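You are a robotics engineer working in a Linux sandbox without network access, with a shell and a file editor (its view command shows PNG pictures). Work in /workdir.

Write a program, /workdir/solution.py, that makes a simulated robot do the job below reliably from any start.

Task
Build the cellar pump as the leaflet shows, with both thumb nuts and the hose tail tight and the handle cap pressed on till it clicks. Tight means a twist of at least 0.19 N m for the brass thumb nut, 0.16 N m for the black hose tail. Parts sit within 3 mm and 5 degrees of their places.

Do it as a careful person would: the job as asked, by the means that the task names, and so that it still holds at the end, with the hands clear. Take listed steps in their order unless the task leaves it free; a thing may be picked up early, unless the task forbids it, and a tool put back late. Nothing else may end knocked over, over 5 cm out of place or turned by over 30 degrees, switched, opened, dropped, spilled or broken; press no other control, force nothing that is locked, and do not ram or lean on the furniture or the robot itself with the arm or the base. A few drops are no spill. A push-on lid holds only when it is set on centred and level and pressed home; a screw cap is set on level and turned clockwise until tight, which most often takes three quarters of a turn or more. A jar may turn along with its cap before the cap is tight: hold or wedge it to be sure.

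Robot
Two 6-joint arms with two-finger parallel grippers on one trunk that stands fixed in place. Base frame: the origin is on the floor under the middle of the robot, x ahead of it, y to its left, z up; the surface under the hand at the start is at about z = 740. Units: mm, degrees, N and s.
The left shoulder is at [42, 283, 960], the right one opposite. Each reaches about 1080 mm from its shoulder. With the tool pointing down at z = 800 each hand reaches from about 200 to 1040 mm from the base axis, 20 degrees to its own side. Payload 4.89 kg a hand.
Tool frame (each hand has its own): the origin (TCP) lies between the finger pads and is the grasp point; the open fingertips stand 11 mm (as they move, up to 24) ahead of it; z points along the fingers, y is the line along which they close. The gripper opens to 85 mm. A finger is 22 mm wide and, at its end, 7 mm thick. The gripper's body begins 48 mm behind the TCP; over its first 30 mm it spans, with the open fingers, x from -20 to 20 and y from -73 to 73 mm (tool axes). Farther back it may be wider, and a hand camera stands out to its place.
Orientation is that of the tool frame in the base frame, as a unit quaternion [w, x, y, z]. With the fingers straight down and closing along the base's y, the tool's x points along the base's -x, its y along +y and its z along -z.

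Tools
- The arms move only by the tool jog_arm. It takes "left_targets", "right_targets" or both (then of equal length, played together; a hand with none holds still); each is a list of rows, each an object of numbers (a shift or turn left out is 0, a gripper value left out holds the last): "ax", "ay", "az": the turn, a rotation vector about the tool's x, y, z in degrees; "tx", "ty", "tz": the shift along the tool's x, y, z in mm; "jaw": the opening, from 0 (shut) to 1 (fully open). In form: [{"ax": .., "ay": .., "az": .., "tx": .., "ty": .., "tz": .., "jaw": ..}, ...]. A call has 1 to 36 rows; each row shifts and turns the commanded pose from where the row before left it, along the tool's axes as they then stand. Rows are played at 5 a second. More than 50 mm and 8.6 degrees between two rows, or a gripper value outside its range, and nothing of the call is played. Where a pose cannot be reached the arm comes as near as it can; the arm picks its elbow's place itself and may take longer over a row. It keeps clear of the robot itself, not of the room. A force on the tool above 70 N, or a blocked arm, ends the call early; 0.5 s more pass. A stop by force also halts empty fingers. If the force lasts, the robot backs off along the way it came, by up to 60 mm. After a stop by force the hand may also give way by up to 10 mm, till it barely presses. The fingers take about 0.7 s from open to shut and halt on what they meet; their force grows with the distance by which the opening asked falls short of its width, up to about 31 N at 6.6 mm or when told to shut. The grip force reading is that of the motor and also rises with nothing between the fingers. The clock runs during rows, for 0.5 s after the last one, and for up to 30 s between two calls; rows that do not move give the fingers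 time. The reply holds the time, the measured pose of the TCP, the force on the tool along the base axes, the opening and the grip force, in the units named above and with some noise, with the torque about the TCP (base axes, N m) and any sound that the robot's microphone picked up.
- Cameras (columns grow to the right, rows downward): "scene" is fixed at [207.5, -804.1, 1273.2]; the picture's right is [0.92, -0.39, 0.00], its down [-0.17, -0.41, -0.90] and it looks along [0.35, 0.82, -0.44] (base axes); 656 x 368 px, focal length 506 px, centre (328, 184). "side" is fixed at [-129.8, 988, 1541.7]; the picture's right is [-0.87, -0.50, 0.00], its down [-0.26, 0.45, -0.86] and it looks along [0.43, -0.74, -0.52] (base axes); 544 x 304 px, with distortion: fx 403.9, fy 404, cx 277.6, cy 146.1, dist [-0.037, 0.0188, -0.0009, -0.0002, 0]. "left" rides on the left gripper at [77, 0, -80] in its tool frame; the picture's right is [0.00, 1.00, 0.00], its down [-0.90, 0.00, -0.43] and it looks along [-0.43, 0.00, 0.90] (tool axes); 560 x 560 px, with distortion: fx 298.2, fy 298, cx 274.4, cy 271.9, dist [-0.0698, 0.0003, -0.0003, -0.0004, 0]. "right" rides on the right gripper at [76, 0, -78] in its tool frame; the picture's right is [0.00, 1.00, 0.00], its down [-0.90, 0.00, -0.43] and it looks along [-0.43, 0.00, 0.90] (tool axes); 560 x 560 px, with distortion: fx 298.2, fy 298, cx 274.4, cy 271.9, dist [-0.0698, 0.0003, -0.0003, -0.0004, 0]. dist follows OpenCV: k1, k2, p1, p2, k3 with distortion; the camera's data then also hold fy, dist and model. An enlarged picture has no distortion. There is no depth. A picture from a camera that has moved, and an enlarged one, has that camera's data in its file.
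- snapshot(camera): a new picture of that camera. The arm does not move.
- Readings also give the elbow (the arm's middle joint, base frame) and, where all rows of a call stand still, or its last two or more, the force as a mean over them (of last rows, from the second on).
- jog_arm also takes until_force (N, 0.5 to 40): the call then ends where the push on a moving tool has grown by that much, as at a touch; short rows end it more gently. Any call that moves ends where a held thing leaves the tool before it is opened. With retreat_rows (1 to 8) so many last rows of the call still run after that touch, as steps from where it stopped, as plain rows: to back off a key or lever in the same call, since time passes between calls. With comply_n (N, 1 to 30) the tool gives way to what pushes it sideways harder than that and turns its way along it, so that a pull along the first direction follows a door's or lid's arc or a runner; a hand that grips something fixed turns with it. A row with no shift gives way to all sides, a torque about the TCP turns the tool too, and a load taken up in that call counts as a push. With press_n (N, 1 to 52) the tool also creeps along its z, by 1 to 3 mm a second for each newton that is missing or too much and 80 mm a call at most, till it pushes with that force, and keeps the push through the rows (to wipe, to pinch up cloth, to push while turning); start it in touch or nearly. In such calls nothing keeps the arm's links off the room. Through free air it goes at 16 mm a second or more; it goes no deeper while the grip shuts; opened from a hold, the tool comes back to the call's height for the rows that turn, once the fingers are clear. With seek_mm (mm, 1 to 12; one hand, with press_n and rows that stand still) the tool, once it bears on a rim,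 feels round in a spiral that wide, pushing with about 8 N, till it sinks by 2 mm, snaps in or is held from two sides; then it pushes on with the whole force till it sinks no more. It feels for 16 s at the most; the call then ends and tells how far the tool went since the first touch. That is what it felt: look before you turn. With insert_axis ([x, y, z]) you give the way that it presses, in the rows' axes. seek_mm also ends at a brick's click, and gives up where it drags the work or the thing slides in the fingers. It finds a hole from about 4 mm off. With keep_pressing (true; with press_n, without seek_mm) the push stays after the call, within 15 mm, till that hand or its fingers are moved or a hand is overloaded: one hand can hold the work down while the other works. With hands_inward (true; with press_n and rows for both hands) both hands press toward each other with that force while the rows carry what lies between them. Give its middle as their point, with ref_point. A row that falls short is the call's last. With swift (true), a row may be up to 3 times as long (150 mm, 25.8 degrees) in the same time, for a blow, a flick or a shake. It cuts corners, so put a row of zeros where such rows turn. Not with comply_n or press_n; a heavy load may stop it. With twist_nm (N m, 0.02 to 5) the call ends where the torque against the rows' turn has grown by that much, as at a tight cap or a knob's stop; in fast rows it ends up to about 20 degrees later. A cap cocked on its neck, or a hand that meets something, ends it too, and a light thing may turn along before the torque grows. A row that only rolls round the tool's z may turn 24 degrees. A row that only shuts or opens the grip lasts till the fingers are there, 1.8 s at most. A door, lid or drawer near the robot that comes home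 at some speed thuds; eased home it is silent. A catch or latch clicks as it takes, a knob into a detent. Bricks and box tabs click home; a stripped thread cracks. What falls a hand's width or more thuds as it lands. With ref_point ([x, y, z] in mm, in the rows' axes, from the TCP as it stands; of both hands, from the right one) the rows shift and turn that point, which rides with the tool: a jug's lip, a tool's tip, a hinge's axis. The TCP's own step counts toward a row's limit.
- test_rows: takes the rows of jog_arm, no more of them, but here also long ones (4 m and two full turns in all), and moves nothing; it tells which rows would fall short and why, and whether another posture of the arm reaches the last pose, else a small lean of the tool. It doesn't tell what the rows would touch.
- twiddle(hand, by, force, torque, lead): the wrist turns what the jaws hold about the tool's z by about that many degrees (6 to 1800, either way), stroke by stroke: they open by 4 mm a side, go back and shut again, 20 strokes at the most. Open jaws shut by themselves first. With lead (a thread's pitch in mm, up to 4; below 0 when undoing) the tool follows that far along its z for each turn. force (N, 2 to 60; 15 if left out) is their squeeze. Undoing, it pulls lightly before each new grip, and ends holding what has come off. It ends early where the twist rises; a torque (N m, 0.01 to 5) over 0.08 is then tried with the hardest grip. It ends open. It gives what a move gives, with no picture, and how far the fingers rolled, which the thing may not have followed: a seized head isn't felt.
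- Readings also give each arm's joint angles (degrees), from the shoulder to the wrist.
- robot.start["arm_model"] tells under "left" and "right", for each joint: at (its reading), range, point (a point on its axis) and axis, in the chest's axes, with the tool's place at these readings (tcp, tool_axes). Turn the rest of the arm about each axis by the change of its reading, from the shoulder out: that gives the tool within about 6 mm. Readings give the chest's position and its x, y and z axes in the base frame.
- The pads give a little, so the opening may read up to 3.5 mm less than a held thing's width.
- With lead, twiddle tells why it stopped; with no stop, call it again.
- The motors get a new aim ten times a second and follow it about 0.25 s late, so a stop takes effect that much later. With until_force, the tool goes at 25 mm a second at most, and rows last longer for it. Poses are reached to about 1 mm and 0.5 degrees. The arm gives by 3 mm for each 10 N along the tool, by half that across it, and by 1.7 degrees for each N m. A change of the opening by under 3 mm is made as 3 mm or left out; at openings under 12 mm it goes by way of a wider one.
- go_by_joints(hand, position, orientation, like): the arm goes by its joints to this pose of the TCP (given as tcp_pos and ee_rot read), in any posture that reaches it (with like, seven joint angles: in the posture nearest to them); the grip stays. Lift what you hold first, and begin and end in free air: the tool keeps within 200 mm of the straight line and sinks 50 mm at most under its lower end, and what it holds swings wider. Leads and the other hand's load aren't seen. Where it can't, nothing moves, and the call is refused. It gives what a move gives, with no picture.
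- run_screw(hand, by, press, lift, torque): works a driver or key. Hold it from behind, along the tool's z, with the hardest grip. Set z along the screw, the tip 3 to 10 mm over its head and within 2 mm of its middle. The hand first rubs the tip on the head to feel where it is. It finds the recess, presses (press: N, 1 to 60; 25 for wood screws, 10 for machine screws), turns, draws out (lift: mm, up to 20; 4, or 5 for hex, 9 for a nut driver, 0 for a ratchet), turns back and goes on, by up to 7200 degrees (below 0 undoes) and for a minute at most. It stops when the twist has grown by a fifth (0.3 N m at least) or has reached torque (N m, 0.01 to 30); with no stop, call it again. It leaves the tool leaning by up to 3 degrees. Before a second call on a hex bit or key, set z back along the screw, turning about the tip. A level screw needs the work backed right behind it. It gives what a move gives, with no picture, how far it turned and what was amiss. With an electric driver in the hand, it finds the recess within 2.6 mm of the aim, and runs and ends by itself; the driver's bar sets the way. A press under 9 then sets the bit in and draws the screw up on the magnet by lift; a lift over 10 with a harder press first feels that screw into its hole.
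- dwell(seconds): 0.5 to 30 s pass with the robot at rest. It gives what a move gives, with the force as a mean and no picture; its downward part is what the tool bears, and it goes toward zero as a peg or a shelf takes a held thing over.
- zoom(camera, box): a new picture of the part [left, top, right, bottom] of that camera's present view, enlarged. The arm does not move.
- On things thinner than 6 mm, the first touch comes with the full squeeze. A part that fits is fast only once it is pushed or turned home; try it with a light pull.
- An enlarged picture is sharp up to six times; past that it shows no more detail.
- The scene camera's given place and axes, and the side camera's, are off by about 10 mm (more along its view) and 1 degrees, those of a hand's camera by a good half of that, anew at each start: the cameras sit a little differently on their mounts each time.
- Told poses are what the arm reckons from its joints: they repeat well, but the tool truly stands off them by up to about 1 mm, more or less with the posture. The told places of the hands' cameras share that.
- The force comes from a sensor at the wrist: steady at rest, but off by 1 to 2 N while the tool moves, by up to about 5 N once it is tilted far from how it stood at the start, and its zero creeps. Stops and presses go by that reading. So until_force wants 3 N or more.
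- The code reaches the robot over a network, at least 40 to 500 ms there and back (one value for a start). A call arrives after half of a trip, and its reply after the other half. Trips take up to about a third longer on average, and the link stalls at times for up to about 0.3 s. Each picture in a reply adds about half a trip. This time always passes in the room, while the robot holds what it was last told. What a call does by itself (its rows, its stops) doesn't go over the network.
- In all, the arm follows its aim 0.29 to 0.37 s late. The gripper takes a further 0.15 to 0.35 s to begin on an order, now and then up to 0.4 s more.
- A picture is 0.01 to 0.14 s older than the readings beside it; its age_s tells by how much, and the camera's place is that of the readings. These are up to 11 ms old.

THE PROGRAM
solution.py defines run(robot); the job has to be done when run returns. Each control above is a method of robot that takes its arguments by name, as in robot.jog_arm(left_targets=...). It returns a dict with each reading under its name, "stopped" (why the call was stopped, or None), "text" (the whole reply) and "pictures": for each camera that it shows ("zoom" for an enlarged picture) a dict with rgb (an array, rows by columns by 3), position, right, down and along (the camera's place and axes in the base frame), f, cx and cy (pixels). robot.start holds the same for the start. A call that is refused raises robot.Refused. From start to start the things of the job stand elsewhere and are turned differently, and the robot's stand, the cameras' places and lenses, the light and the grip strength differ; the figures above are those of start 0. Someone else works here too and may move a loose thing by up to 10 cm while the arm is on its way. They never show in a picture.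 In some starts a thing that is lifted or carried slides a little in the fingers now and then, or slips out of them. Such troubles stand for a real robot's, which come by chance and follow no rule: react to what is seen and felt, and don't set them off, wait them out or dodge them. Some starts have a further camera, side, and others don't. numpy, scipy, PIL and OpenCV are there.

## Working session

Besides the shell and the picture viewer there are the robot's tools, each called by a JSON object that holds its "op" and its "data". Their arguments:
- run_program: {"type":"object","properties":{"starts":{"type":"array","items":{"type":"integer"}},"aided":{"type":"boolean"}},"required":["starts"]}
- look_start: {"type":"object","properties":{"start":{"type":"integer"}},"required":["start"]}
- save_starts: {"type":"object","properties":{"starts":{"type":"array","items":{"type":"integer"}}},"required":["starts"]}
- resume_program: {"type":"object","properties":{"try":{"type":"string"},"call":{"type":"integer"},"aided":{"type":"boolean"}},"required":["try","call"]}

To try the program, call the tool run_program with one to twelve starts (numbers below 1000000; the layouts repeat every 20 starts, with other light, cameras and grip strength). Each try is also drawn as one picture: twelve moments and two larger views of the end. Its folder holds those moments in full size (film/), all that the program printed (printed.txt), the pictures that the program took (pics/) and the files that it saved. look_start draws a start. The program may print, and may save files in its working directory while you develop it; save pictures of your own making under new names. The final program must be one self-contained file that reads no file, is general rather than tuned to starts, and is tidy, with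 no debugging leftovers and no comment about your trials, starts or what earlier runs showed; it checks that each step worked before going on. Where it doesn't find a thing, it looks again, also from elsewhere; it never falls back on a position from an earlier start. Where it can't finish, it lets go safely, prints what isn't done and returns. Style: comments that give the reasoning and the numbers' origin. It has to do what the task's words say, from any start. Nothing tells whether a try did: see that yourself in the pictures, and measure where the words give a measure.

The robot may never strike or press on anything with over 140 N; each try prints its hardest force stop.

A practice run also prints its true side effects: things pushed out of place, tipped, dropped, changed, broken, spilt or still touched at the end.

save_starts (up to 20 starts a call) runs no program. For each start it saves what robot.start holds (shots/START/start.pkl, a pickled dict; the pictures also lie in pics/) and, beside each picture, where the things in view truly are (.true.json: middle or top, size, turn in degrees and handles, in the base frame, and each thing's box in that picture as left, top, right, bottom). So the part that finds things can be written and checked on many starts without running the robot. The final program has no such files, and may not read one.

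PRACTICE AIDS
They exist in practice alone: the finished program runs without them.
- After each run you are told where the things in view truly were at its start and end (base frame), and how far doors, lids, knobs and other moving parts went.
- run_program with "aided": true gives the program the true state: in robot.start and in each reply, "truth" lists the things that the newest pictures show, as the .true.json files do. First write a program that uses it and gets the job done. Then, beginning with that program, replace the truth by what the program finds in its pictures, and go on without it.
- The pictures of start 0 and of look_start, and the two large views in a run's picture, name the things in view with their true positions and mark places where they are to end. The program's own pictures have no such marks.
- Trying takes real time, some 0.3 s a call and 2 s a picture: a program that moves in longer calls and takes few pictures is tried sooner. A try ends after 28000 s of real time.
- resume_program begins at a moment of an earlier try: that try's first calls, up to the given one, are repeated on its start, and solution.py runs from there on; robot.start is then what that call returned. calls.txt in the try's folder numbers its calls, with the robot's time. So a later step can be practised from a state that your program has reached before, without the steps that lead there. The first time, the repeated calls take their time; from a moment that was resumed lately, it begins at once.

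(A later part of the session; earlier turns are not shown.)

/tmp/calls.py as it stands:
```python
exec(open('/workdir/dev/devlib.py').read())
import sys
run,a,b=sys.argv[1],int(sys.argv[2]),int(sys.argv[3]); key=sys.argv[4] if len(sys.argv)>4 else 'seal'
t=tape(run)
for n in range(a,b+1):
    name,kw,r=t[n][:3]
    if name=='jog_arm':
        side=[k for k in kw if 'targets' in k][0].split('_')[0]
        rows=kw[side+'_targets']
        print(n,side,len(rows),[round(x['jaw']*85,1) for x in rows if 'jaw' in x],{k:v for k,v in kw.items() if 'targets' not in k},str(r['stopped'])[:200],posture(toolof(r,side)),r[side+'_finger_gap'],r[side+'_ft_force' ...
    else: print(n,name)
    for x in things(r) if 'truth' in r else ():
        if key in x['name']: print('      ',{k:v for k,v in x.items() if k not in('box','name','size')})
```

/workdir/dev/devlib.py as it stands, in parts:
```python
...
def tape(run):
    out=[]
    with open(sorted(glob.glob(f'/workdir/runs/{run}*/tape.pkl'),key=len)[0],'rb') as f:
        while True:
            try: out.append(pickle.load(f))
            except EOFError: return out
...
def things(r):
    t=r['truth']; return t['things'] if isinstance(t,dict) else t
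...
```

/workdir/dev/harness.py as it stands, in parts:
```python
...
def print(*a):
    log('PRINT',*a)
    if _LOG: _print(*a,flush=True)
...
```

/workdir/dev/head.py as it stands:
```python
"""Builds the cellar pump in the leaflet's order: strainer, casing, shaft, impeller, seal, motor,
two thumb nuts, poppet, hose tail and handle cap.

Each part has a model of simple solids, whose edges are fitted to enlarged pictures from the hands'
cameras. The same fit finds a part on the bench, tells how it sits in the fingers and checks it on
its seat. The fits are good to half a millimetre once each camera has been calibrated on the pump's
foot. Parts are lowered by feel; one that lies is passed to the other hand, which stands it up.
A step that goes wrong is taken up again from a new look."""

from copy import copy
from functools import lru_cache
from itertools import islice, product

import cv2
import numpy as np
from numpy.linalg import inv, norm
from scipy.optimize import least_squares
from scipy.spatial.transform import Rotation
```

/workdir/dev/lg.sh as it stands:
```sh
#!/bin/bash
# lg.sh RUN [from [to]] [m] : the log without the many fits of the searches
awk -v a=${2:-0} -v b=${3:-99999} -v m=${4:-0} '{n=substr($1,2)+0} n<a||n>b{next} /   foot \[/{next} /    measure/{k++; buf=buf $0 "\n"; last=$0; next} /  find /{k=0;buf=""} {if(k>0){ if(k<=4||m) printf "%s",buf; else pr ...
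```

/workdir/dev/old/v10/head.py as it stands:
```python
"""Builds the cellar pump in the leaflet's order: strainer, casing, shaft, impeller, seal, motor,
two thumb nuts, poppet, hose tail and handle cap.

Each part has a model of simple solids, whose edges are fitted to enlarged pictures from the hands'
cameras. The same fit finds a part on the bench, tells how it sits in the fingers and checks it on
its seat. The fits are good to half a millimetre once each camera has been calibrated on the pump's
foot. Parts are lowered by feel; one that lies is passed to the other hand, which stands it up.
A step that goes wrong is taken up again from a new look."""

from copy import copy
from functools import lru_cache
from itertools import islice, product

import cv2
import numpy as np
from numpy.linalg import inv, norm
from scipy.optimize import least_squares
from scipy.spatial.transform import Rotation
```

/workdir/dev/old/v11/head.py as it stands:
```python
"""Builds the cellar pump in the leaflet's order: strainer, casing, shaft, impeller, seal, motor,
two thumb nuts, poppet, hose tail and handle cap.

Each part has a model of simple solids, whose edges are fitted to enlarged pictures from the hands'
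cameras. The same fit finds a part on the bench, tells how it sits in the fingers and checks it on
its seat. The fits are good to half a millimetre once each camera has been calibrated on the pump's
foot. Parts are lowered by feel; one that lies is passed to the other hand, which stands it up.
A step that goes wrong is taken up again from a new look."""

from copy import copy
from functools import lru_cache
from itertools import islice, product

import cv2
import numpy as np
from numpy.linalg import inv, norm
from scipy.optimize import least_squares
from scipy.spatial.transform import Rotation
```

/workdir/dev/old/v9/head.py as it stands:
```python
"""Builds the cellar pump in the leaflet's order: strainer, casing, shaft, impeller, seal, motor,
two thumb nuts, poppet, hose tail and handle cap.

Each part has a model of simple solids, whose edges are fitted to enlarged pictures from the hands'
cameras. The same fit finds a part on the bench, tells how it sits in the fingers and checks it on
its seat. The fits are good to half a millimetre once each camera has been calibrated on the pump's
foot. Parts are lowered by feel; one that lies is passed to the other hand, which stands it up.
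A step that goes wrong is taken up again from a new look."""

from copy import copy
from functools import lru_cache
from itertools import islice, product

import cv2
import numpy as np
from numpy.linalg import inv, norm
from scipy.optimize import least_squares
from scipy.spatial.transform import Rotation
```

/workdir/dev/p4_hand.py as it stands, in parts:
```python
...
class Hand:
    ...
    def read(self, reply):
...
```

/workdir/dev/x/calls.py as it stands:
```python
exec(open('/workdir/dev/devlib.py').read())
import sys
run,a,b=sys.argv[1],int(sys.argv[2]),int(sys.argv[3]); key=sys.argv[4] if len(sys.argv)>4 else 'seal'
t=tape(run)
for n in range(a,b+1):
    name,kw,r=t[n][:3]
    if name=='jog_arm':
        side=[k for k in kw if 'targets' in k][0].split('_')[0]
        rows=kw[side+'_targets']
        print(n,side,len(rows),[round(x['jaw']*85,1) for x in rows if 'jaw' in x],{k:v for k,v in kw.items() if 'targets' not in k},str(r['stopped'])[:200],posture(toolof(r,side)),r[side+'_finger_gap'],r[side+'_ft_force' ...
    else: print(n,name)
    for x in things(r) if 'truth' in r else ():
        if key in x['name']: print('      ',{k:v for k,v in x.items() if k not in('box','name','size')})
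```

{"op": "run_program", "data": {"starts": [86,87,88,89,90,93,94,95,96,97,98,99], "aided": true}}

```text
start 86: the program ran to its end; ended at 797 s after 329 calls; force stops 0; side effects: none; picture: runs/041_start86/film.png
truly, at the start (base frame, mm): slotted strainer ring middle [605.0, 161.0, 762.0], turned -118.0 degrees; yellow pump casing middle [781.0, 284.0, 774.0], turned -30.0 degrees; white ceramic shaft middle [645.0, -195.0, 785.0], turned -90.0 degrees; red impeller middle [843.0, -199.0, 773.0], turned -167.0 degrees; blue sealing ring middle [843.0, 105.0, 765.0], turned -90.0 degrees; pump motor middle [837.0, -367.0, 796.0], turned 31.0 degrees; green valve poppet middle [573.0, -243.0, 754.0], turned -177.0 degrees; brass thumb nut middle [865.0, 11.0, 760.0], turned -80.0 degrees; brass thumb nut middle [849.0, -261.0, 760.0], turned -3.0 degrees; black hose tail middle [622.0, -316.0, 769.0], turned 97.0 degrees; yellow handle cap middle [821.0, -113.0, 774.0], turned 117.0 degrees; pump foot middle [710.0, -45.0, 791.0], turned -90.0 degrees; pump work board middle [750.0, -45.0, 759.0], turned -90.0 degrees
truly, at the end (base frame, mm): slotted strainer ring middle [709.0, -46.0, 772.0], turned -89.0 degrees; yellow pump casing middle [686.0, -45.0, 804.0], turned -90.0 degrees; white ceramic shaft middle [709.0, -45.0, 799.0], turned -90.0 degrees; red impeller middle [709.0, -45.0, 807.0], turned -173.0 degrees; blue sealing ring middle [709.0, -45.0, 805.0], turned -119.0 degrees; pump motor middle [709.0, -46.0, 853.0], turned 90.0 degrees; green valve poppet middle [640.0, -44.0, 828.0], turned -177.0 degrees; brass thumb nut middle [710.0, 21.0, 823.0], turned -177.0 degrees; brass thumb nut middle [709.0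, -111.0, 823.0], turned 139.0 degrees; black hose tail middle [641.0, -45.0, 842.0], turned -104.0 degrees; yellow handle cap middle [709.0, -45.0, 911.0], turned -90.0 degrees
The pump is built.
sim 797 cpu 77 calls 329

start 87: the program ran to its end; ended at 816 s after 339 calls; force stops 0; side effects: none; picture: runs/041_start87/film.png
truly, at the start (base frame, mm): slotted strainer ring middle [524.0, 229.0, 762.0], turned 115.0 degrees; yellow pump casing middle [627.0, 391.0, 774.0], turned -73.0 degrees; white ceramic shaft middle [545.0, -95.0, 785.0], turned -90.0 degrees; red impeller middle [637.0, -126.0, 773.0], turned 76.0 degrees; blue sealing ring middle [743.0, 205.0, 765.0], turned -90.0 degrees; pump motor middle [725.0, -195.0, 796.0], turned -90.0 degrees; green valve poppet middle [570.0, -156.0, 766.0], turned 38.0 degrees; brass thumb nut middle [694.0, 52.0, 760.0], turned -109.0 degrees; brass thumb nut middle [762.0, 114.0, 760.0], turned 118.0 degrees; black hose tail middle [528.0, -221.0, 769.0], turned -46.0 degrees; yellow handle cap middle [770.0, 1.0, 774.0], turned -16.0 degrees; pump foot middle [610.0, 55.0, 791.0], turned -90.0 degrees; pump work board middle [650.0, 55.0, 759.0], turned -90.0 degrees
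truly, at the end (base frame, mm): slotted strainer ring middle [609.0, 54.0, 772.0], turned 88.0 degrees; yellow pump casing middle [586.0, 55.0, 804.0], turned -91.0 degrees; white ceramic shaft middle [609.0, 55.0, 799.0], turned -91.0 degrees; red impeller middle [609.0, 55.0, 807.0], turned 74.0 degrees; blue sealing ring middle [609.0, 55.0, 805.0], turned -1.0 degrees; pump motor middle [609.0, 54.0, 853.0], turned -91.0 degrees; green valve poppet middle [541.0, 55.0, 828.0], turned 38.0 degrees; brass thumb nut middle [609.0, -11.0, 823.0], turned 85.0 degrees; brass thumb nut middle [610.0, 121.0, 823.0], turned 40.0 degrees; black hose tail middle [541.0, 56.0, 842.0], turned -68.0 degrees; yellow handle cap middle [609.0, 54.0, 911.0], turned 89.0 degrees
With the strainer ring: the strainer ring has moved.
The pump is built.
sim 816 cpu 90 calls 339

start 88: the program ran to its end; ended at 908 s after 346 calls; force stops 0; side effects: none; picture: runs/041_start88/film.png
truly, at the start (base frame, mm): slotted strainer ring middle [472.0, 105.0, 762.0], turned 179.0 degrees; yellow pump casing middle [658.0, 203.0, 774.0], turned -15.0 degrees; white ceramic shaft middle [495.0, -245.0, 785.0], turned -90.0 degrees; red impeller middle [563.0, -280.0, 773.0], turned 41.0 degrees; blue sealing ring middle [693.0, 55.0, 765.0], turned -90.0 degrees; pump motor middle [687.0, -433.0, 796.0], turned -112.0 degrees; green valve poppet middle [457.0, -317.0, 766.0], turned -15.0 degrees; brass thumb nut middle [697.0, -116.0, 760.0], turned -170.0 degrees; brass thumb nut middle [648.0, -110.0, 760.0], turned -73.0 degrees; black hose tail middle [518.0, -410.0, 769.0], turned 23.0 degrees; yellow handle cap middle [667.0, -204.0, 774.0], turned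 -130.0 degrees; pump foot middle [560.0, -95.0, 791.0], turned -90.0 degrees; pump work board middle [600.0, -95.0, 759.0], turned -90.0 degrees; pump leaflet middle [879.0, -68.0, 873.0], turned -90.0 degrees
truly, at the end (base frame, mm): slotted strainer ring middle [560.0, -96.0, 772.0], turned -151.0 degrees; yellow pump casing middle [536.0, -95.0, 804.0], turned -90.0 degrees; red impeller middle [559.0, -94.0, 807.0], turned 39.0 degrees; blue sealing ring middle [559.0, -95.0, 805.0], turned 180.0 degrees; pump motor middle [560.0, -95.0, 853.0], turned -90.0 degrees; green valve poppet middle [491.0, -95.0, 828.0], turned -16.0 degrees; brass thumb nut middle [560.0, -161.0, 823.0], turned -27.0 degrees; brass thumb nut middle [560.0, -29.0, 823.0], turned 138.0 degrees; black hose tail middle [491.0, -95.0, 842.0], turned -63.0 degrees; yellow handle cap middle [560.0, -95.0, 911.0], turned -92.0 degrees
With the casing: the fingers met something on their way to the casing.
The pump is built.
sim 908 cpu 102 calls 346

start 89: the program ran to its end; ended at 853 s after 329 calls; force stops 0; side effects: none; picture: runs/041_start89/film.png
truly, at the start (base frame, mm): slotted strainer ring middle [473.0, 264.0, 762.0], turned -128.0 degrees; yellow pump casing middle [667.0, 310.0, 774.0], turned -76.0 degrees; white ceramic shaft middle [495.0, -145.0, 785.0], turned -90.0 degrees; red impeller middle [570.0, -126.0, 773.0], turned 77.0 degrees; blue sealing ring middle [693.0, 155.0, 765.0], turned -90.0 degrees; pump motor middle [682.0, -306.0, 796.0], turned 88.0 degrees; green valve poppet middle [463.0, -249.0, 766.0], turned -80.0 degrees; brass thumb nut middle [641.0, 46.0, 760.0], turned 21.0 degrees; brass thumb nut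 middle [620.0, 116.0, 760.0], turned -163.0 degrees; black hose tail middle [400.0, -142.0, 757.0], turned 115.0 degrees; yellow handle cap middle [704.0, -78.0, 774.0], turned 135.0 degrees; pump foot middle [560.0, 5.0, 791.0], turned -90.0 degrees; pump work board middle [600.0, 5.0, 759.0], turned -90.0 degrees; pump leaflet middle [872.0, 5.0, 873.0], turned -90.0 degrees
truly, at the end (base frame, mm): slotted strainer ring middle [560.0, 4.0, 772.0], turned -95.0 degrees; yellow pump casing middle [536.0, 5.0, 804.0], turned -90.0 degrees; red impeller middle [560.0, 4.0, 807.0], turned 75.0 degrees; blue sealing ring middle [559.0, 4.0, 805.0], turned -89.0 degrees; pump motor middle [560.0, 5.0, 853.0], turned 90.0 degrees; green valve poppet middle [491.0, 4.0, 828.0], turned -80.0 degrees; brass thumb nut middle [559.0, 71.0, 823.0], turned -130.0 degrees; brass thumb nut middle [560.0, -61.0, 823.0], turned -46.0 degrees; black hose tail middle [491.0, 4.0, 842.0], turned -104.0 degrees; yellow handle cap middle [560.0, 5.0, 911.0], turned -90.0 degrees
With the shaft: an arm was stopped: stopped in row 5 (right hand): the held thing left the tool; the commanded pose is now the measured one.
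The pump is built.
sim 853 cpu 95 calls 329

start 90: the program ran to its end; ended at 823 s after 344 calls; force stops 0; side effects: none; picture: runs/041_start90/film.png
truly, at the start (base frame, mm): slotted strainer ring middle [486.0, 163.0, 761.0], turned 13.0 degrees; yellow pump casing middle [649.0, 297.0, 774.0], turned 55.0 degrees; white ceramic shaft middle [545.0, -145.0, 785.0], turned -90.0 degrees; red impeller middle [615.0, -168.0, 773.0], turned -166.0 degrees; blue sealing ring middle [743.0, 155.0, 765.0], turned -90.0 degrees; pump motor middle [722.0, -314.0, 796.0], turned -105.0 degrees; green valve poppet middle [567.0, -365.0, 750.0], turned -5.0 degrees; brass thumb nut middle [720.0, 93.0, 760.0], turned -74.0 degrees; brass thumb nut middle [786.0, 64.0, 760.0], turned -115.0 degrees; black hose tail middle [481.0, -153.0, 762.0], turned 149.0 degrees; yellow handle cap middle [717.0, -68.0, 774.0], turned 87.0 degrees; pump foot middle [610.0, 5.0, 791.0], turned -90.0 degrees; pump work board middle [650.0, 5.0, 759.0], turned -90.0 degrees
truly, at the end (base frame, mm): slotted strainer ring middle [609.0, 5.0, 772.0], turned -19.0 degrees; yellow pump casing middle [585.0, 5.0, 804.0], turned -90.0 degrees; white ceramic shaft middle [609.0, 5.0, 799.0], turned -90.0 degrees; red impeller middle [609.0, 5.0, 807.0], turned -166.0 degrees; blue sealing ring middle [609.0, 5.0, 805.0], turned -91.0 degrees; pump motor middle [609.0, 5.0, 853.0], turned -90.0 degrees; green valve poppet middle [541.0, 5.0, 828.0], turned -152.0 degrees; brass thumb nut middle [609.0, 71.0, 823.0], turned 179.0 degrees; brass thumb nut middle [609.0, -61.0, 823.0], turned 45.0 degrees; black hose tail middle [541.0, 5.0, 842.0], turned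 -104.0 degrees; yellow handle cap middle [609.0, 5.0, 911.0], turned 89.0 degrees
The pump is built.
sim 823 cpu 86 calls 344

start 93: the program ran to its end; ended at 876 s after 346 calls; force stops 0; side effects: none; picture: runs/041_start93/film.png
truly, at the start (base frame, mm): slotted strainer ring middle [525.0, 162.0, 758.0], turned 8.0 degrees; yellow pump casing middle [665.0, 295.0, 774.0], turned -4.0 degrees; white ceramic shaft middle [595.0, -145.0, 785.0], turned -90.0 degrees; red impeller middle [767.0, 46.0, 773.0], turned -89.0 degrees; blue sealing ring middle [793.0, 155.0, 765.0], turned -90.0 degrees; pump motor middle [735.0, -358.0, 794.0], turned 140.0 degrees; green valve poppet middle [633.0, -227.0, 766.0], turned -95.0 degrees; brass thumb nut middle [838.0, -215.0, 760.0], turned -86.0 degrees; brass thumb nut middle [741.0, -46.0, 760.0], turned 162.0 degrees; black hose tail middle [500.0, -207.0, 757.0], turned 119.0 degrees; yellow handle cap middle [774.0, -141.0, 774.0], turned -137.0 degrees; pump foot middle [660.0, 5.0, 791.0], turned -90.0 degrees; pump work board middle [700.0, 5.0, 759.0], turned -90.0 degrees
truly, at the end (base frame, mm): slotted strainer ring middle [660.0, 5.0, 772.0], turned 40.0 degrees; yellow pump casing middle [636.0, 5.0, 804.0], turned -90.0 degrees; white ceramic shaft middle [660.0, 5.0, 799.0], turned -66.0 degrees; red impeller middle [660.0, 5.0, 807.0], turned -88.0 degrees; blue sealing ring middle [659.0, 5.0, 805.0], turned -90.0 degrees; pump motor middle [660.0, 5.0, 853.0], turned 90.0 degrees; green valve poppet middle [591.0, 5.0, 828.0], turned -96.0 degrees; brass thumb nut middle [659.0, -61.0, 823.0], turned 45.0 degrees; brass thumb nut middle [660.0, 71.0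, 823.0], turned 89.0 degrees; black hose tail middle [592.0, 5.0, 842.0], turned 170.0 degrees; yellow handle cap middle [660.0, 5.0, 911.0], turned -90.0 degrees
With the impeller: an arm was stopped: stopped in row 9 (left hand): the held thing left the tool; the commanded pose is now the measured one.
The pump is built.
sim 876 cpu 90 calls 346

start 94: the program ran to its end; ended at 794 s after 336 calls; force stops 0; side effects: none; picture: runs/041_start94/film.png
truly, at the start (base frame, mm): slotted strainer ring middle [509.0, 279.0, 762.0], turned -77.0 degrees; yellow pump casing middle [597.0, 419.0, 774.0], turned -23.0 degrees; white ceramic shaft middle [495.0, -45.0, 785.0], turned -90.0 degrees; red impeller middle [570.0, -78.0, 773.0], turned -24.0 degrees; blue sealing ring middle [693.0, 255.0, 765.0], turned -90.0 degrees; pump motor middle [700.0, -220.0, 796.0], turned 84.0 degrees; green valve poppet middle [450.0, -82.0, 766.0], turned -90.0 degrees; brass thumb nut middle [650.0, 177.0, 760.0], turned -171.0 degrees; brass thumb nut middle [650.0, 24.0, 760.0], turned -109.0 degrees; black hose tail middle [439.0, -127.0, 764.0], turned 102.0 degrees; yellow handle cap middle [693.0, -78.0, 774.0], turned -88.0 degrees; pump foot middle [560.0, 105.0, 791.0], turned -90.0 degrees; pump work board middle [600.0, 105.0, 759.0], turned -90.0 degrees; pump leaflet middle [872.0, 105.0, 873.0], turned -90.0 degrees
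truly, at the end (base frame, mm): slotted strainer ring middle [560.0, 104.0, 772.0], turned -48.0 degrees; yellow pump casing middle [536.0, 105.0, 804.0], turned -90.0 degrees; white ceramic shaft middle [559.0, 105.0, 799.0], turned -90.0 degrees; red impeller middle [559.0, 105.0, 807.0], turned -25.0 degrees; blue sealing ring middle [558.0, 105.0, 805.0], turned -91.0 degrees; pump motor middle [559.0, 105.0, 853.0], turned 89.0 degrees; green valve poppet middle [491.0, 105.0, 828.0], turned -90.0 degrees; brass thumb nut middle [560.0, 171.0, 823.0], turned 89.0 degrees; brass thumb nut middle [559.0, 39.0, 823.0], turned 45.0 degrees; black hose tail middle [491.0, 106.0, 842.0], turned -103.0 degrees; yellow handle cap middle [559.0, 105.0, 911.0], turned -90.0 degrees
The pump is built.
sim 794 cpu 87 calls 336

start 95: the program ran to its end; ended at 767 s after 315 calls; force stops 0; side effects: none; picture: runs/041_start95/film.png
truly, at the start (base frame, mm): slotted strainer ring middle [644.0, 153.0, 762.0], turned 162.0 degrees; yellow pump casing middle [755.0, 276.0, 774.0], turned 171.0 degrees; white ceramic shaft middle [595.0, -195.0, 785.0], turned -90.0 degrees; red impeller middle [686.0, -232.0, 773.0], turned 101.0 degrees; blue sealing ring middle [793.0, 105.0, 765.0], turned -90.0 degrees; pump motor middle [829.0, -373.0, 796.0], turned -48.0 degrees; green valve poppet middle [510.0, -296.0, 754.0], turned 23.0 degrees; brass thumb nut middle [813.0, -88.0, 760.0], turned 164.0 degrees; brass thumb nut middle [838.0, -230.0, 760.0], turned 159.0 degrees; black hose tail middle [554.0, -368.0, 769.0], turned -26.0 degrees; yellow handle cap middle [795.0, -160.0, 774.0], turned -90.0 degrees; pump foot middle [660.0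, -45.0, 791.0], turned -90.0 degrees; pump work board middle [700.0, -45.0, 759.0], turned -90.0 degrees
truly, at the end (base frame, mm): slotted strainer ring middle [659.0, -45.0, 772.0], turned 131.0 degrees; yellow pump casing middle [636.0, -44.0, 804.0], turned -91.0 degrees; white ceramic shaft middle [660.0, -45.0, 799.0], turned -92.0 degrees; red impeller middle [660.0, -44.0, 807.0], turned 102.0 degrees; blue sealing ring middle [659.0, -44.0, 805.0], turned -91.0 degrees; pump motor middle [659.0, -46.0, 853.0], turned -91.0 degrees; green valve poppet middle [591.0, -43.0, 828.0], turned 23.0 degrees; brass thumb nut middle [660.0, 21.0, 823.0], turned 84.0 degrees; brass thumb nut middle [659.0, -111.0, 823.0], turned -95.0 degrees; black hose tail middle [592.0, -44.0, 842.0], turned 124.0 degrees; yellow handle cap middle [659.0, -46.0, 911.0], turned -91.0 degrees
The pump is built.
sim 767 cpu 81 calls 315

start 96: the program ran to its end; ended at 842 s after 356 calls; force stops 0; side effects: none; picture: runs/041_start96/film.png
truly, at the start (base frame, mm): slotted strainer ring middle [582.0, 120.0, 760.0], turned -161.0 degrees; yellow pump casing middle [715.0, 241.0, 774.0], turned 74.0 degrees; white ceramic shaft middle [645.0, -195.0, 785.0], turned -90.0 degrees; red impeller middle [790.0, -234.0, 773.0], turned 84.0 degrees; blue sealing ring middle [843.0, 105.0, 765.0], turned -90.0 degrees; pump motor middle [833.0, -344.0, 796.0], turned 147.0 degrees; green valve poppet middle [609.0, -311.0, 766.0], turned -25.0 degrees; brass thumb nut middle [802.0, 31.0, 760.0], turned 6.0 degrees; brass thumb nut middle [802.0, -136.0, 760.0], turned -71.0 degrees; black hose tail middle [691.0, -388.0, 769.0], turned 163.0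 degrees; yellow handle cap middle [872.0, -220.0, 774.0], turned -115.0 degrees; pump foot middle [710.0, -45.0, 791.0], turned -90.0 degrees; pump work board middle [750.0, -45.0, 759.0], turned -90.0 degrees
truly, at the end (base frame, mm): slotted strainer ring middle [710.0, -46.0, 772.0], turned -162.0 degrees; yellow pump casing middle [685.0, -45.0, 804.0], turned -90.0 degrees; white ceramic shaft middle [709.0, -45.0, 799.0], turned -90.0 degrees; red impeller middle [709.0, -45.0, 807.0], turned 84.0 degrees; blue sealing ring middle [708.0, -45.0, 805.0], turned 0.0 degrees; pump motor middle [709.0, -45.0, 853.0], turned 90.0 degrees; green valve poppet middle [640.0, -45.0, 828.0], turned -25.0 degrees; brass thumb nut middle [709.0, 21.0, 823.0], turned -88.0 degrees; brass thumb nut middle [709.0, -111.0, 823.0], turned 51.0 degrees; black hose tail middle [641.0, -45.0, 842.0], turned -155.0 degrees; yellow handle cap middle [709.0, -45.0, 911.0], turned 90.0 degrees
The pump is built.
sim 842 cpu 83 calls 356

start 97: the program ran to its end; ended at 906 s after 351 calls; force stops 0; side effects: none; picture: runs/041_start97/film.png
truly, at the start (base frame, mm): slotted strainer ring middle [574.0, 157.0, 762.0], turned -55.0 degrees; yellow pump casing middle [699.0, 284.0, 774.0], turned 7.0 degrees; white ceramic shaft middle [595.0, -195.0, 785.0], turned -90.0 degrees; red impeller middle [715.0, -209.0, 773.0], turned 44.0 degrees; blue sealing ring middle [793.0, 105.0, 765.0], turned -90.0 degrees; pump motor middle [681.0, -380.0, 796.0], turned 26.0 degrees; green valve poppet middle [645.0, -279.0, 766.0], turned 109.0 degrees; brass thumb nut middle [806.0, 166.0, 760.0], turned -130.0 degrees; brass thumb nut middle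 [771.0, 13.0, 760.0], turned -19.0 degrees; black hose tail middle [528.0, -251.0, 764.0], turned 146.0 degrees; yellow handle cap middle [832.0, -78.0, 774.0], turned 3.0 degrees; pump foot middle [660.0, -45.0, 791.0], turned -90.0 degrees; pump work board middle [700.0, -45.0, 759.0], turned -90.0 degrees; pump leaflet middle [980.0, -58.0, 873.0], turned -91.0 degrees
truly, at the end (base frame, mm): slotted strainer ring middle [660.0, -45.0, 772.0], turned -26.0 degrees; yellow pump casing middle [636.0, -44.0, 804.0], turned -90.0 degrees; white ceramic shaft middle [659.0, -45.0, 799.0], turned -91.0 degrees; red impeller middle [660.0, -45.0, 807.0], turned 43.0 degrees; blue sealing ring middle [659.0, -44.0, 805.0], turned -90.0 degrees; pump motor middle [659.0, -45.0, 853.0], turned 90.0 degrees; green valve poppet middle [591.0, -44.0, 828.0], turned 108.0 degrees; brass thumb nut middle [659.0, -111.0, 823.0], turned -44.0 degrees; brass thumb nut middle [659.0, 21.0, 823.0], turned -133.0 degrees; black hose tail middle [591.0, -44.0, 842.0], turned -155.0 degrees; yellow handle cap middle [659.0, -45.0, 911.0], turned 90.0 degrees
With the hose tail: the hose tail is not where it was.
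The pump is built.
sim 906 cpu 106 calls 351

start 98: the program ran to its end; ended at 901 s after 383 calls; force stops 0; side effects: none; picture: runs/041_start98/film.png
truly, at the start (base frame, mm): slotted strainer ring middle [548.0, 321.0, 762.0], turned -67.0 degrees; yellow pump casing middle [661.0, 445.0, 774.0], turned 172.0 degrees; white ceramic shaft middle [595.0, -45.0, 785.0], turned -90.0 degrees; red impeller middle [680.0, -55.0, 773.0], turned -90.0 degrees; blue sealing ring middle [793.0, 255.0, 765.0], turned -90.0 degrees; pump motor middle [781.0, -238.0, 796.0], turned 14.0 degrees; green valve poppet middle [556.0, -110.0, 766.0], turned 18.0 degrees; brass thumb nut middle [756.0, 77.0, 760.0], turned 131.0 degrees; brass thumb nut middle [845.0, 314.0, 760.0], turned -82.0 degrees; black hose tail middle [556.0, -212.0, 769.0], turned 84.0 degrees; yellow handle cap middle [782.0, -115.0, 774.0], turned 124.0 degrees; pump foot middle [660.0, 105.0, 791.0], turned -90.0 degrees; pump work board middle [700.0, 105.0, 759.0], turned -90.0 degrees
truly, at the end (base frame, mm): slotted strainer ring middle [659.0, 105.0, 772.0], turned -37.0 degrees; yellow pump casing middle [636.0, 105.0, 804.0], turned -90.0 degrees; white ceramic shaft middle [659.0, 105.0, 799.0], turned -90.0 degrees; red impeller middle [659.0, 105.0, 807.0], turned -90.0 degrees; blue sealing ring middle [658.0, 105.0, 805.0], turned 180.0 degrees; pump motor middle [659.0, 105.0, 853.0], turned 89.0 degrees; green valve poppet middle [591.0, 106.0, 828.0], turned 9.0 degrees; brass thumb nut middle [659.0, 171.0, 823.0], turned 0.0 degrees; brass thumb nut middle [659.0, 39.0, 823.0], turned 46.0 degrees; black hose tail middle [591.0, 105.0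, 842.0], turned -98.0 degrees; yellow handle cap middle [659.0, 105.0, 911.0], turned -90.0 degrees
With the sealing ring: the fingers missed the sealing ring.
With the handle cap: an arm was stopped: stopped in row 13 (right hand): the held thing left the tool; the commanded pose is now the measured one.
The pump is built.
sim 901 cpu 105 calls 383

start 99: the program ran to its end; ended at 957 s after 341 calls; force stops 0; side effects: none; picture: runs/041_start99/film.png
truly, at the start (base frame, mm): slotted strainer ring middle [598.0, 178.0, 762.0], turned -59.0 degrees; yellow pump casing middle [726.0, 362.0, 773.0], turned -129.0 degrees; white ceramic shaft middle [645.0, -145.0, 785.0], turned -90.0 degrees; red impeller middle [730.0, -155.0, 773.0], turned -90.0 degrees; blue sealing ring middle [843.0, 155.0, 765.0], turned -90.0 degrees; pump motor middle [786.0, -311.0, 796.0], turned 57.0 degrees; green valve poppet middle [546.0, -195.0, 754.0], turned 65.0 degrees; brass thumb nut middle [803.0, 5.0, 760.0], turned 9.0 degrees; brass thumb nut middle [824.0, -191.0, 760.0], turned 156.0 degrees; black hose tail middle [573.0, -305.0, 761.0], turned 68.0 degrees; yellow handle cap middle [828.0, -118.0, 774.0], turned -173.0 degrees; pump foot middle [710.0, 5.0, 791.0], turned -90.0 degrees; pump work board middle [750.0, 5.0, 759.0], turned -90.0 degrees; pump leaflet middle [1025.0, -15.0, 873.0], turned -89.0 degrees
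truly, at the end (base frame, mm): slotted strainer ring middle [710.0, 6.0, 772.0], turned -29.0 degrees; yellow pump casing middle [686.0, 6.0, 804.0], turned -90.0 degrees; white ceramic shaft middle [709.0, 6.0, 799.0], turned -91.0 degrees; red impeller middle [709.0, 5.0, 807.0], turned -90.0 degrees; blue sealing ring middle [709.0, 6.0, 805.0], turned -91.0 degrees; pump motor middle [710.0, 6.0, 853.0], turned 90.0 degrees; green valve poppet middle [641.0, 7.0, 828.0], turned 65.0 degrees; brass thumb nut middle [709.0, -60.0, 823.0], turned 45.0 degrees; brass thumb nut middle [710.0, 72.0, 823.0], turned 135.0 degrees; black hose tail middle [642.0, 6.0, 842.0], turned 112.0 degrees; yellow handle cap middle [710.0, 6.0, 911.0], turned 89.0 degrees
With the handle cap: the handle cap is not where it was.
The pump is built.
sim 957 cpu 90 calls 341
```

```bash
cd /workdir; grep -l "leant\|hardest" runs/041*/log.txt; cat dev/tq.sh; dev/tq.sh $(ls runs | grep ^041) | cut -c1-230; cd dev; cat > /tmp/a.py <<'E'
exec(open('/workdir/dev/devlib.py').read())
for run in ('041_start88','041_start89'):
    t=tape(run); last=None
    for n,x in enumerate(t):
        for th in things(x[2]) if 'truth' in x[2] else ():
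            if 'shaft' in th['name']: last=(n,th['centre'],th['tilt'])
    print(run,len(t),last)
E
python3 /tmp/a.py
```

```text
#!/bin/bash
# twist readings of a run's screwing steps
for r in "$@"; do echo == $r; grep -E "spun|probe|stroke|closed 2[56]|checkpoint (6|7|8|10)" /workdir/runs/$r/log.txt | awk '/checkpoint 6/{p=1} p' | sed -E 's/\[[^]]*\]//g; s/^#[0-9]+ //' | awk '{ if ($2=="probe") printf "%s ",$4; else if ($2=="spun") {if ($3>0.05) printf "S%s ",$3; else printf "."} else if ($2=="stroke") printf "k%.0f ",$5; else if ($2=="closed") printf "grip %s ",$4; else print "|",$1}'; done
== 041_start86
| 377s
grip 29.6 .........k77 k77 k77 k36 0.13 0.22 0.3 | 531s
.k77 k77 k77 k77 k2 0.08 0.09 0.03 0.05 0.16 0.21 0.29 | 611s
....k77 k77 k77 k37 0.24 0.25 | 762s
== 041_start87
| 407s
grip 23.5 ..........S0.08 0.25 0.23 0.21 0.17 0.15 0.13 0.11 0.03 0.02 0.19 0.28 0.31 | 559s
..S0.3 | 617s
...k77 k77 k77 k77 k77 k7 0.25 0.27 | 784s
== 041_start88
| 444s
grip 41.8 .........k77 k77 k77 k77 k19 0.23 0.23 0.2 0.18 0.1 0.07 0.24 0.3 | 618s
k77 k77 k77 k77 k77 k77 k67 0.21 0.32 | 705s
....k77 k77 k77 k63 0.21 0.25 | 872s
== 041_start89
| 423s
grip 25.6 ...........S0.21 0.07 0.22 0.24 0.12 0.3 0.23 | 588s
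..S0.18 0.22 0.28 | 652s
.....k77 k77 k77 k34 0.23 0.26 | 816s
== 041_start90
| 383s
grip 39.6 .........k77 k77 k67 0.04 0.22 0.4 | 537s
k77 k77 k77 k76 0.27 0.22 0.21 0.23 0.18 0.15 0.09 0.1 0.22 0.35 | 606s
.....k77 k77 k6 0.23 0.28 | 792s
== 041_start93
| 431s
grip 25.6 ..........S0.18 0.05 0.2 0.25 0.31 | 580s
.....0.16 0.17 0.13 0.12 0.08 0.04 -0.04 0.13 0.21 0.29 | 668s
....k77 k77 k77 k77 k28 0.27 0.31 | 843s
== 041_start94
| 376s
grip 36.0 ..........k76 k55 0.12 0.18 0.31 0.42 | 522s
.k77 k77 k77 k77 k77 k66 0.1 0.2 0.16 0.21 0.16 0.17 0.12 0.07 0.27 0.35 | 609s
....S0.06 k77 k77 k77 k25 0.26 0.26 | 765s
== 041_start95
| 388s
grip 22.7 ..........S0.16 0.28 0.28 | 529s
S0.16 0.02 0.02 0.02 0.01 0.03 0.05 0.19 0.25 0.33 | 580s
.....k77 k77 k77 k29 0.24 0.28 | 737s
== 041_start96
| 397s
grip 32.9 ........k77 k77 k77 k77 k77 k12 0.05 0.03 0.04 0.06 0.09 0.12 0.12 0.11 0.13 0.13 0.15 0.13 0.12 0.14 0.29 0.26 | 576s
..k77 k77 k9 0.03 0.11 0.11 0.19 0.25 0.16 0.3 0.31 | 648s
....k77 k77 k77 k77 k53 0.22 0.27 | 808s
== 041_start97
| 405s
grip 35.6 .........k77 k77 k77 k54 0.07 0.27 0.23 0.23 0.18 0.18 0.19 0.19 0.13 0.14 0.09 0.16 0.16 0.21 0.18 0.3 0.34 | 592s
.k77 k77 k77 k5 0.18 0.28 0.33 | 668s
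.S0.06 ...k77 k77 k77 k29 0.24 0.27 | 869s
== 041_start98
| 419s
grip 32.3 .........k77 k77 k77 k77 k24 0.09 0.21 0.29 0.38 | 589s
k77 k77 k77 k77 k40 0.01 0.0 0.04 0.03 0.05 0.09 0.09 -0.02 0.1 0.13 0.11 0.14 k5 0.13 0.16 0.12 0.09 0.0 0.15 0.22 0.26 0.31 | 684s
....S0.06 k77 k77 k77 k55 0.24 0.26 | 836s
== 041_start99
| 457s
grip 22.5 ..........S0.1 0.19 0.27 0.22 0.19 0.19 0.13 0.12 0.12 0.11 0.06 -0.01 0.08 0.24 0.24 0.22 0.2 0.15 0.16 S0.16 0.1 0.24 0.26 | 651s
.S0.22 0.03 0.14 0.21 0.29 0.28 | 715s
....k77 k77 k55 0.25 0.3 | 892s
041_start88 347 (346, [560.0, -95.0, 799.0], 0)
041_start89 330 (329, [559.0, 5.0, 799.0], 0)
```

```bash
cd /workdir/dev; n=$(grep "met something" ../runs/041_start88/log.txt | head -1 | sed 's/#\([0-9]*\).*/\1/'); ./lg.sh 041_start88 $((n-6)) $((n+14)) | grep -v "measure" | cut -c1-170; python3 x/calls.py 041_start88 $((n-4)) $((n+2)) casing | cut -c1-330; n=$(grep "missed the seal" ../runs/041_start98/log.txt | head -1 | sed 's/#\([0-9]*\).*/\1/'); ./lg.sh 041_start98 $((n-10)) $n | cut -c1-170;  python3 x/calls.py 041_start98 $((n-7)) $((n+1)) | cut -c1-250
```

```text
#57 135s lowered True [-0.27 -0.36 -0.75] [-0.3 0.3 0.7] [-0.05 -0.08 0. ]
#59 138s survey left [ 0.1 -0.15 -0.26] [0.05 0.04 0.18] 0.64
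#59 138s sits strainer ring 0.71 [ 0.49 -0.39 -0.86] [ 0.16 -0.16 -0. ]
#59 138s #### checkpoint 0 cpu 40.05 real 286
#59 138s grip left [664.62 225.25 774.57 -0.03 0.03 32.63] merit 14.19 (0,) [72, 85]
#61 142s find casing 0.73 (array([-320.16, 103.69, 21.11]), 0)
#62 148s PRINT With the casing: the fingers met something on their way to the casing.
#69 155s find casing 0.76 (array([-287.32, 61.48, 21.55]), 0)
#69 155s grip left [622.26 192.56 774.38 0.05 -0.05 24.41] merit 14.32 (0,) [72, 85]
#72 178s find casing 0.74 (array([-287.31, 61.18, 21.16]), 0)
#75 189s closed 72.0 41.4 [-0.5 0.6 0.8] [621.8 192.8 774.6]
58 left 6 [66.0] {} None [559.8  -95.5  827.4    0.03  -0.11  29.8 ] 67.0 [0.1, 0.6, -0.2] None
       {'centre': [658.0, 203.0, 774.0], 'yaw': -15.0, 'tilt': 0, 'foot_top_z': [752.0, 796.0]}
59 zoom
       {'centre': [658.0, 203.0, 774.0], 'yaw': -15.0, 'tilt': 0, 'foot_top_z': [752.0, 796.0]}
60 left 11 [85.0] {'swift': True} None [664.3  225.1  875.4    0.03  -0.11  32.41] 85.3 [-0.4, 0.2, 0.4] None
       {'centre': [658.0, 203.0, 774.0], 'yaw': -15.0, 'tilt': 0, 'foot_top_z': [752.0, 796.0]}
61 zoom
       {'centre': [658.0, 203.0, 774.0], 'yaw': -15.0, 'tilt': 0, 'foot_top_z': [752.0, 796.0]}
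62 left 23 [] {'until_force': 6} stopped in row 23 (left hand): the force on the tool changed by as much as was asked; the commanded pose now lies on the row's line, as far along as the tool got [664.7  225.   780.8   -0.16  -0.28  32.52] 85.3 [-1.3, 2.1, 1.9] None
       {'centre': [612.0, 171.0, 774.0], 'yaw': -23.0, 'tilt': 0, 'foot_top_z': [752.0, 796.0]}
63 left 2 [85.0] {} None [664.7  225.   780.8   -0.05  -0.25  32.52] 85.3 [-0.8, 1.0, 0.8] None
       {'centre': [612.0, 171.0, 774.0], 'yaw': -24.0, 'tilt': 0, 'foot_top_z': [752.0, 796.0]}
64 left 6 [] {'swift': True} None [663.5  225.2  850.6   -0.05  -0.25  32.52] 85.3 [-0.3, 0.2, 0.3] None
       {'centre': [612.0, 171.0, 774.0], 'yaw': -24.0, 'tilt': 0, 'foot_top_z': [752.0, 796.0]}
#102 221s lowered True [ 0.06 0.38 -0.01] [-0.5 0. 2.4] [-0.02 -0.09 0.02]
#104 223s survey right [-0.11 -0.5 -0.73] [0.01 0.03 0.02] 0.66
#104 223s measure impeller [-0.39 0.31 34.71] [0.47 0.07] 0.5 [0.59]
#104 223s measure impeller [-0.39 0.28 34.78] [0.48 0.07] 0.51 [0.59]
#104 223s measure impeller [-0.39 0.27 34.85] [0.51 0.07] 0.49 [0.59]
#104 223s sits impeller 0.59 [-0.39 0.31 0.71] [0.47 0.07 0. ]
#104 223s #### checkpoint 3 cpu 51.33 real 430
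#104 223s grip left [792.63 254.79 787.24 -0.03 0.1 -0.11] merit 5.93 (0,) [29.0, 23]
#107 230s find sealing ring 0.88 (array([-150.06, 132.93, 11.85]), 0)
#109 235s measure sealing ring [-150.01 133. 7.96] [-0.04 -0.06] -0.01 [0.9]
#109 235s measure sealing ring [-150.01 133. 7.96] [-0.04 -0.06] -0.01 [0.9]
#109 235s measure sealing ring [-150.03 132.89 8.09] [-0.15 -0.04] 0.01 [0.85 0.89]
#110 238s closed 23.2 0.1 [-0.6 -0.5 -0.7] [793.9 254.8 790.6]
#110 238s PRINT With the sealing ring: the fingers missed the sealing ring.
103 right 6 [28.0] {} None [660.3  105.9  878.2    0.46  -0.12  -0.23] 28.1 [-0.1, -0.4, -0.6] None
       {'centre': [793.0, 255.0, 765.0], 'yaw': -90.0, 'tilt': 0, 'foot_top_z': [761.0, 769.0]}
104 zoom
       {'centre': [793.0, 255.0, 765.0], 'yaw': -90.0, 'tilt': 0, 'foot_top_z': [761.0, 769.0]}
105 right 11 [] {'swift': True} None [ 499.5  -446.7  1032.8     0.23    0.11   -0.34] 28.1 [0.1, 0.7, 0.6] None
       {'centre': [793.0, 255.0, 765.0], 'yaw': -90.0, 'tilt': 0, 'foot_top_z': [761.0, 769.0]}
106 left 9 [23.0] {'swift': True} None [792.   253.9  875.2    0.23   0.11  -0.  ] 23.2 [-1.2, -0.4, -1.0] None
       {'centre': [793.0, 255.0, 765.0], 'yaw': -90.0, 'tilt': 0, 'foot_top_z': [761.0, 769.0]}
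107 zoom
       {'centre': [793.0, 255.0, 765.0], 'yaw': -90.0, 'tilt': 0, 'foot_top_z': [761.0, 769.0]}
108 left 18 [] {'until_force': 6} None [793.5  254.9  795.6    0.23   0.11  -0.  ] 23.2 [-1.1, -0.3, -0.2] None
       {'centre': [793.0, 255.0, 765.0], 'yaw': -90.0, 'tilt': 0, 'foot_top_z': [761.0, 769.0]}
109 zoom
       {'centre': [793.0, 255.0, 765.0], 'yaw': -90.0, 'tilt': 0, 'foot_top_z': [761.0, 769.0]}
110 left 7 [] {'until_force': 4} stopped in row 7 (left hand): the force on the tool changed by as much as was asked; the commanded pose now lies on the row's line, as far along as the tool got [793.9  254.8  790.6    0.23   0.11  -0.  ] 23.2 [-0.6, 
       {'centre': [794.0, 255.0, 765.0], 'yaw': -90.0, 'tilt': 0, 'foot_top_z': [761.0, 769.0]}
111 left 2 [23.0] {} None [793.9  254.8  790.8    0.23   0.11  -0.  ] 23.2 [-0.5, -0.3, -0.6] None
       {'centre': [794.0, 255.0, 765.0], 'yaw': -90.0, 'tilt': 0, 'foot_top_z': [761.0, 769.0]}
```

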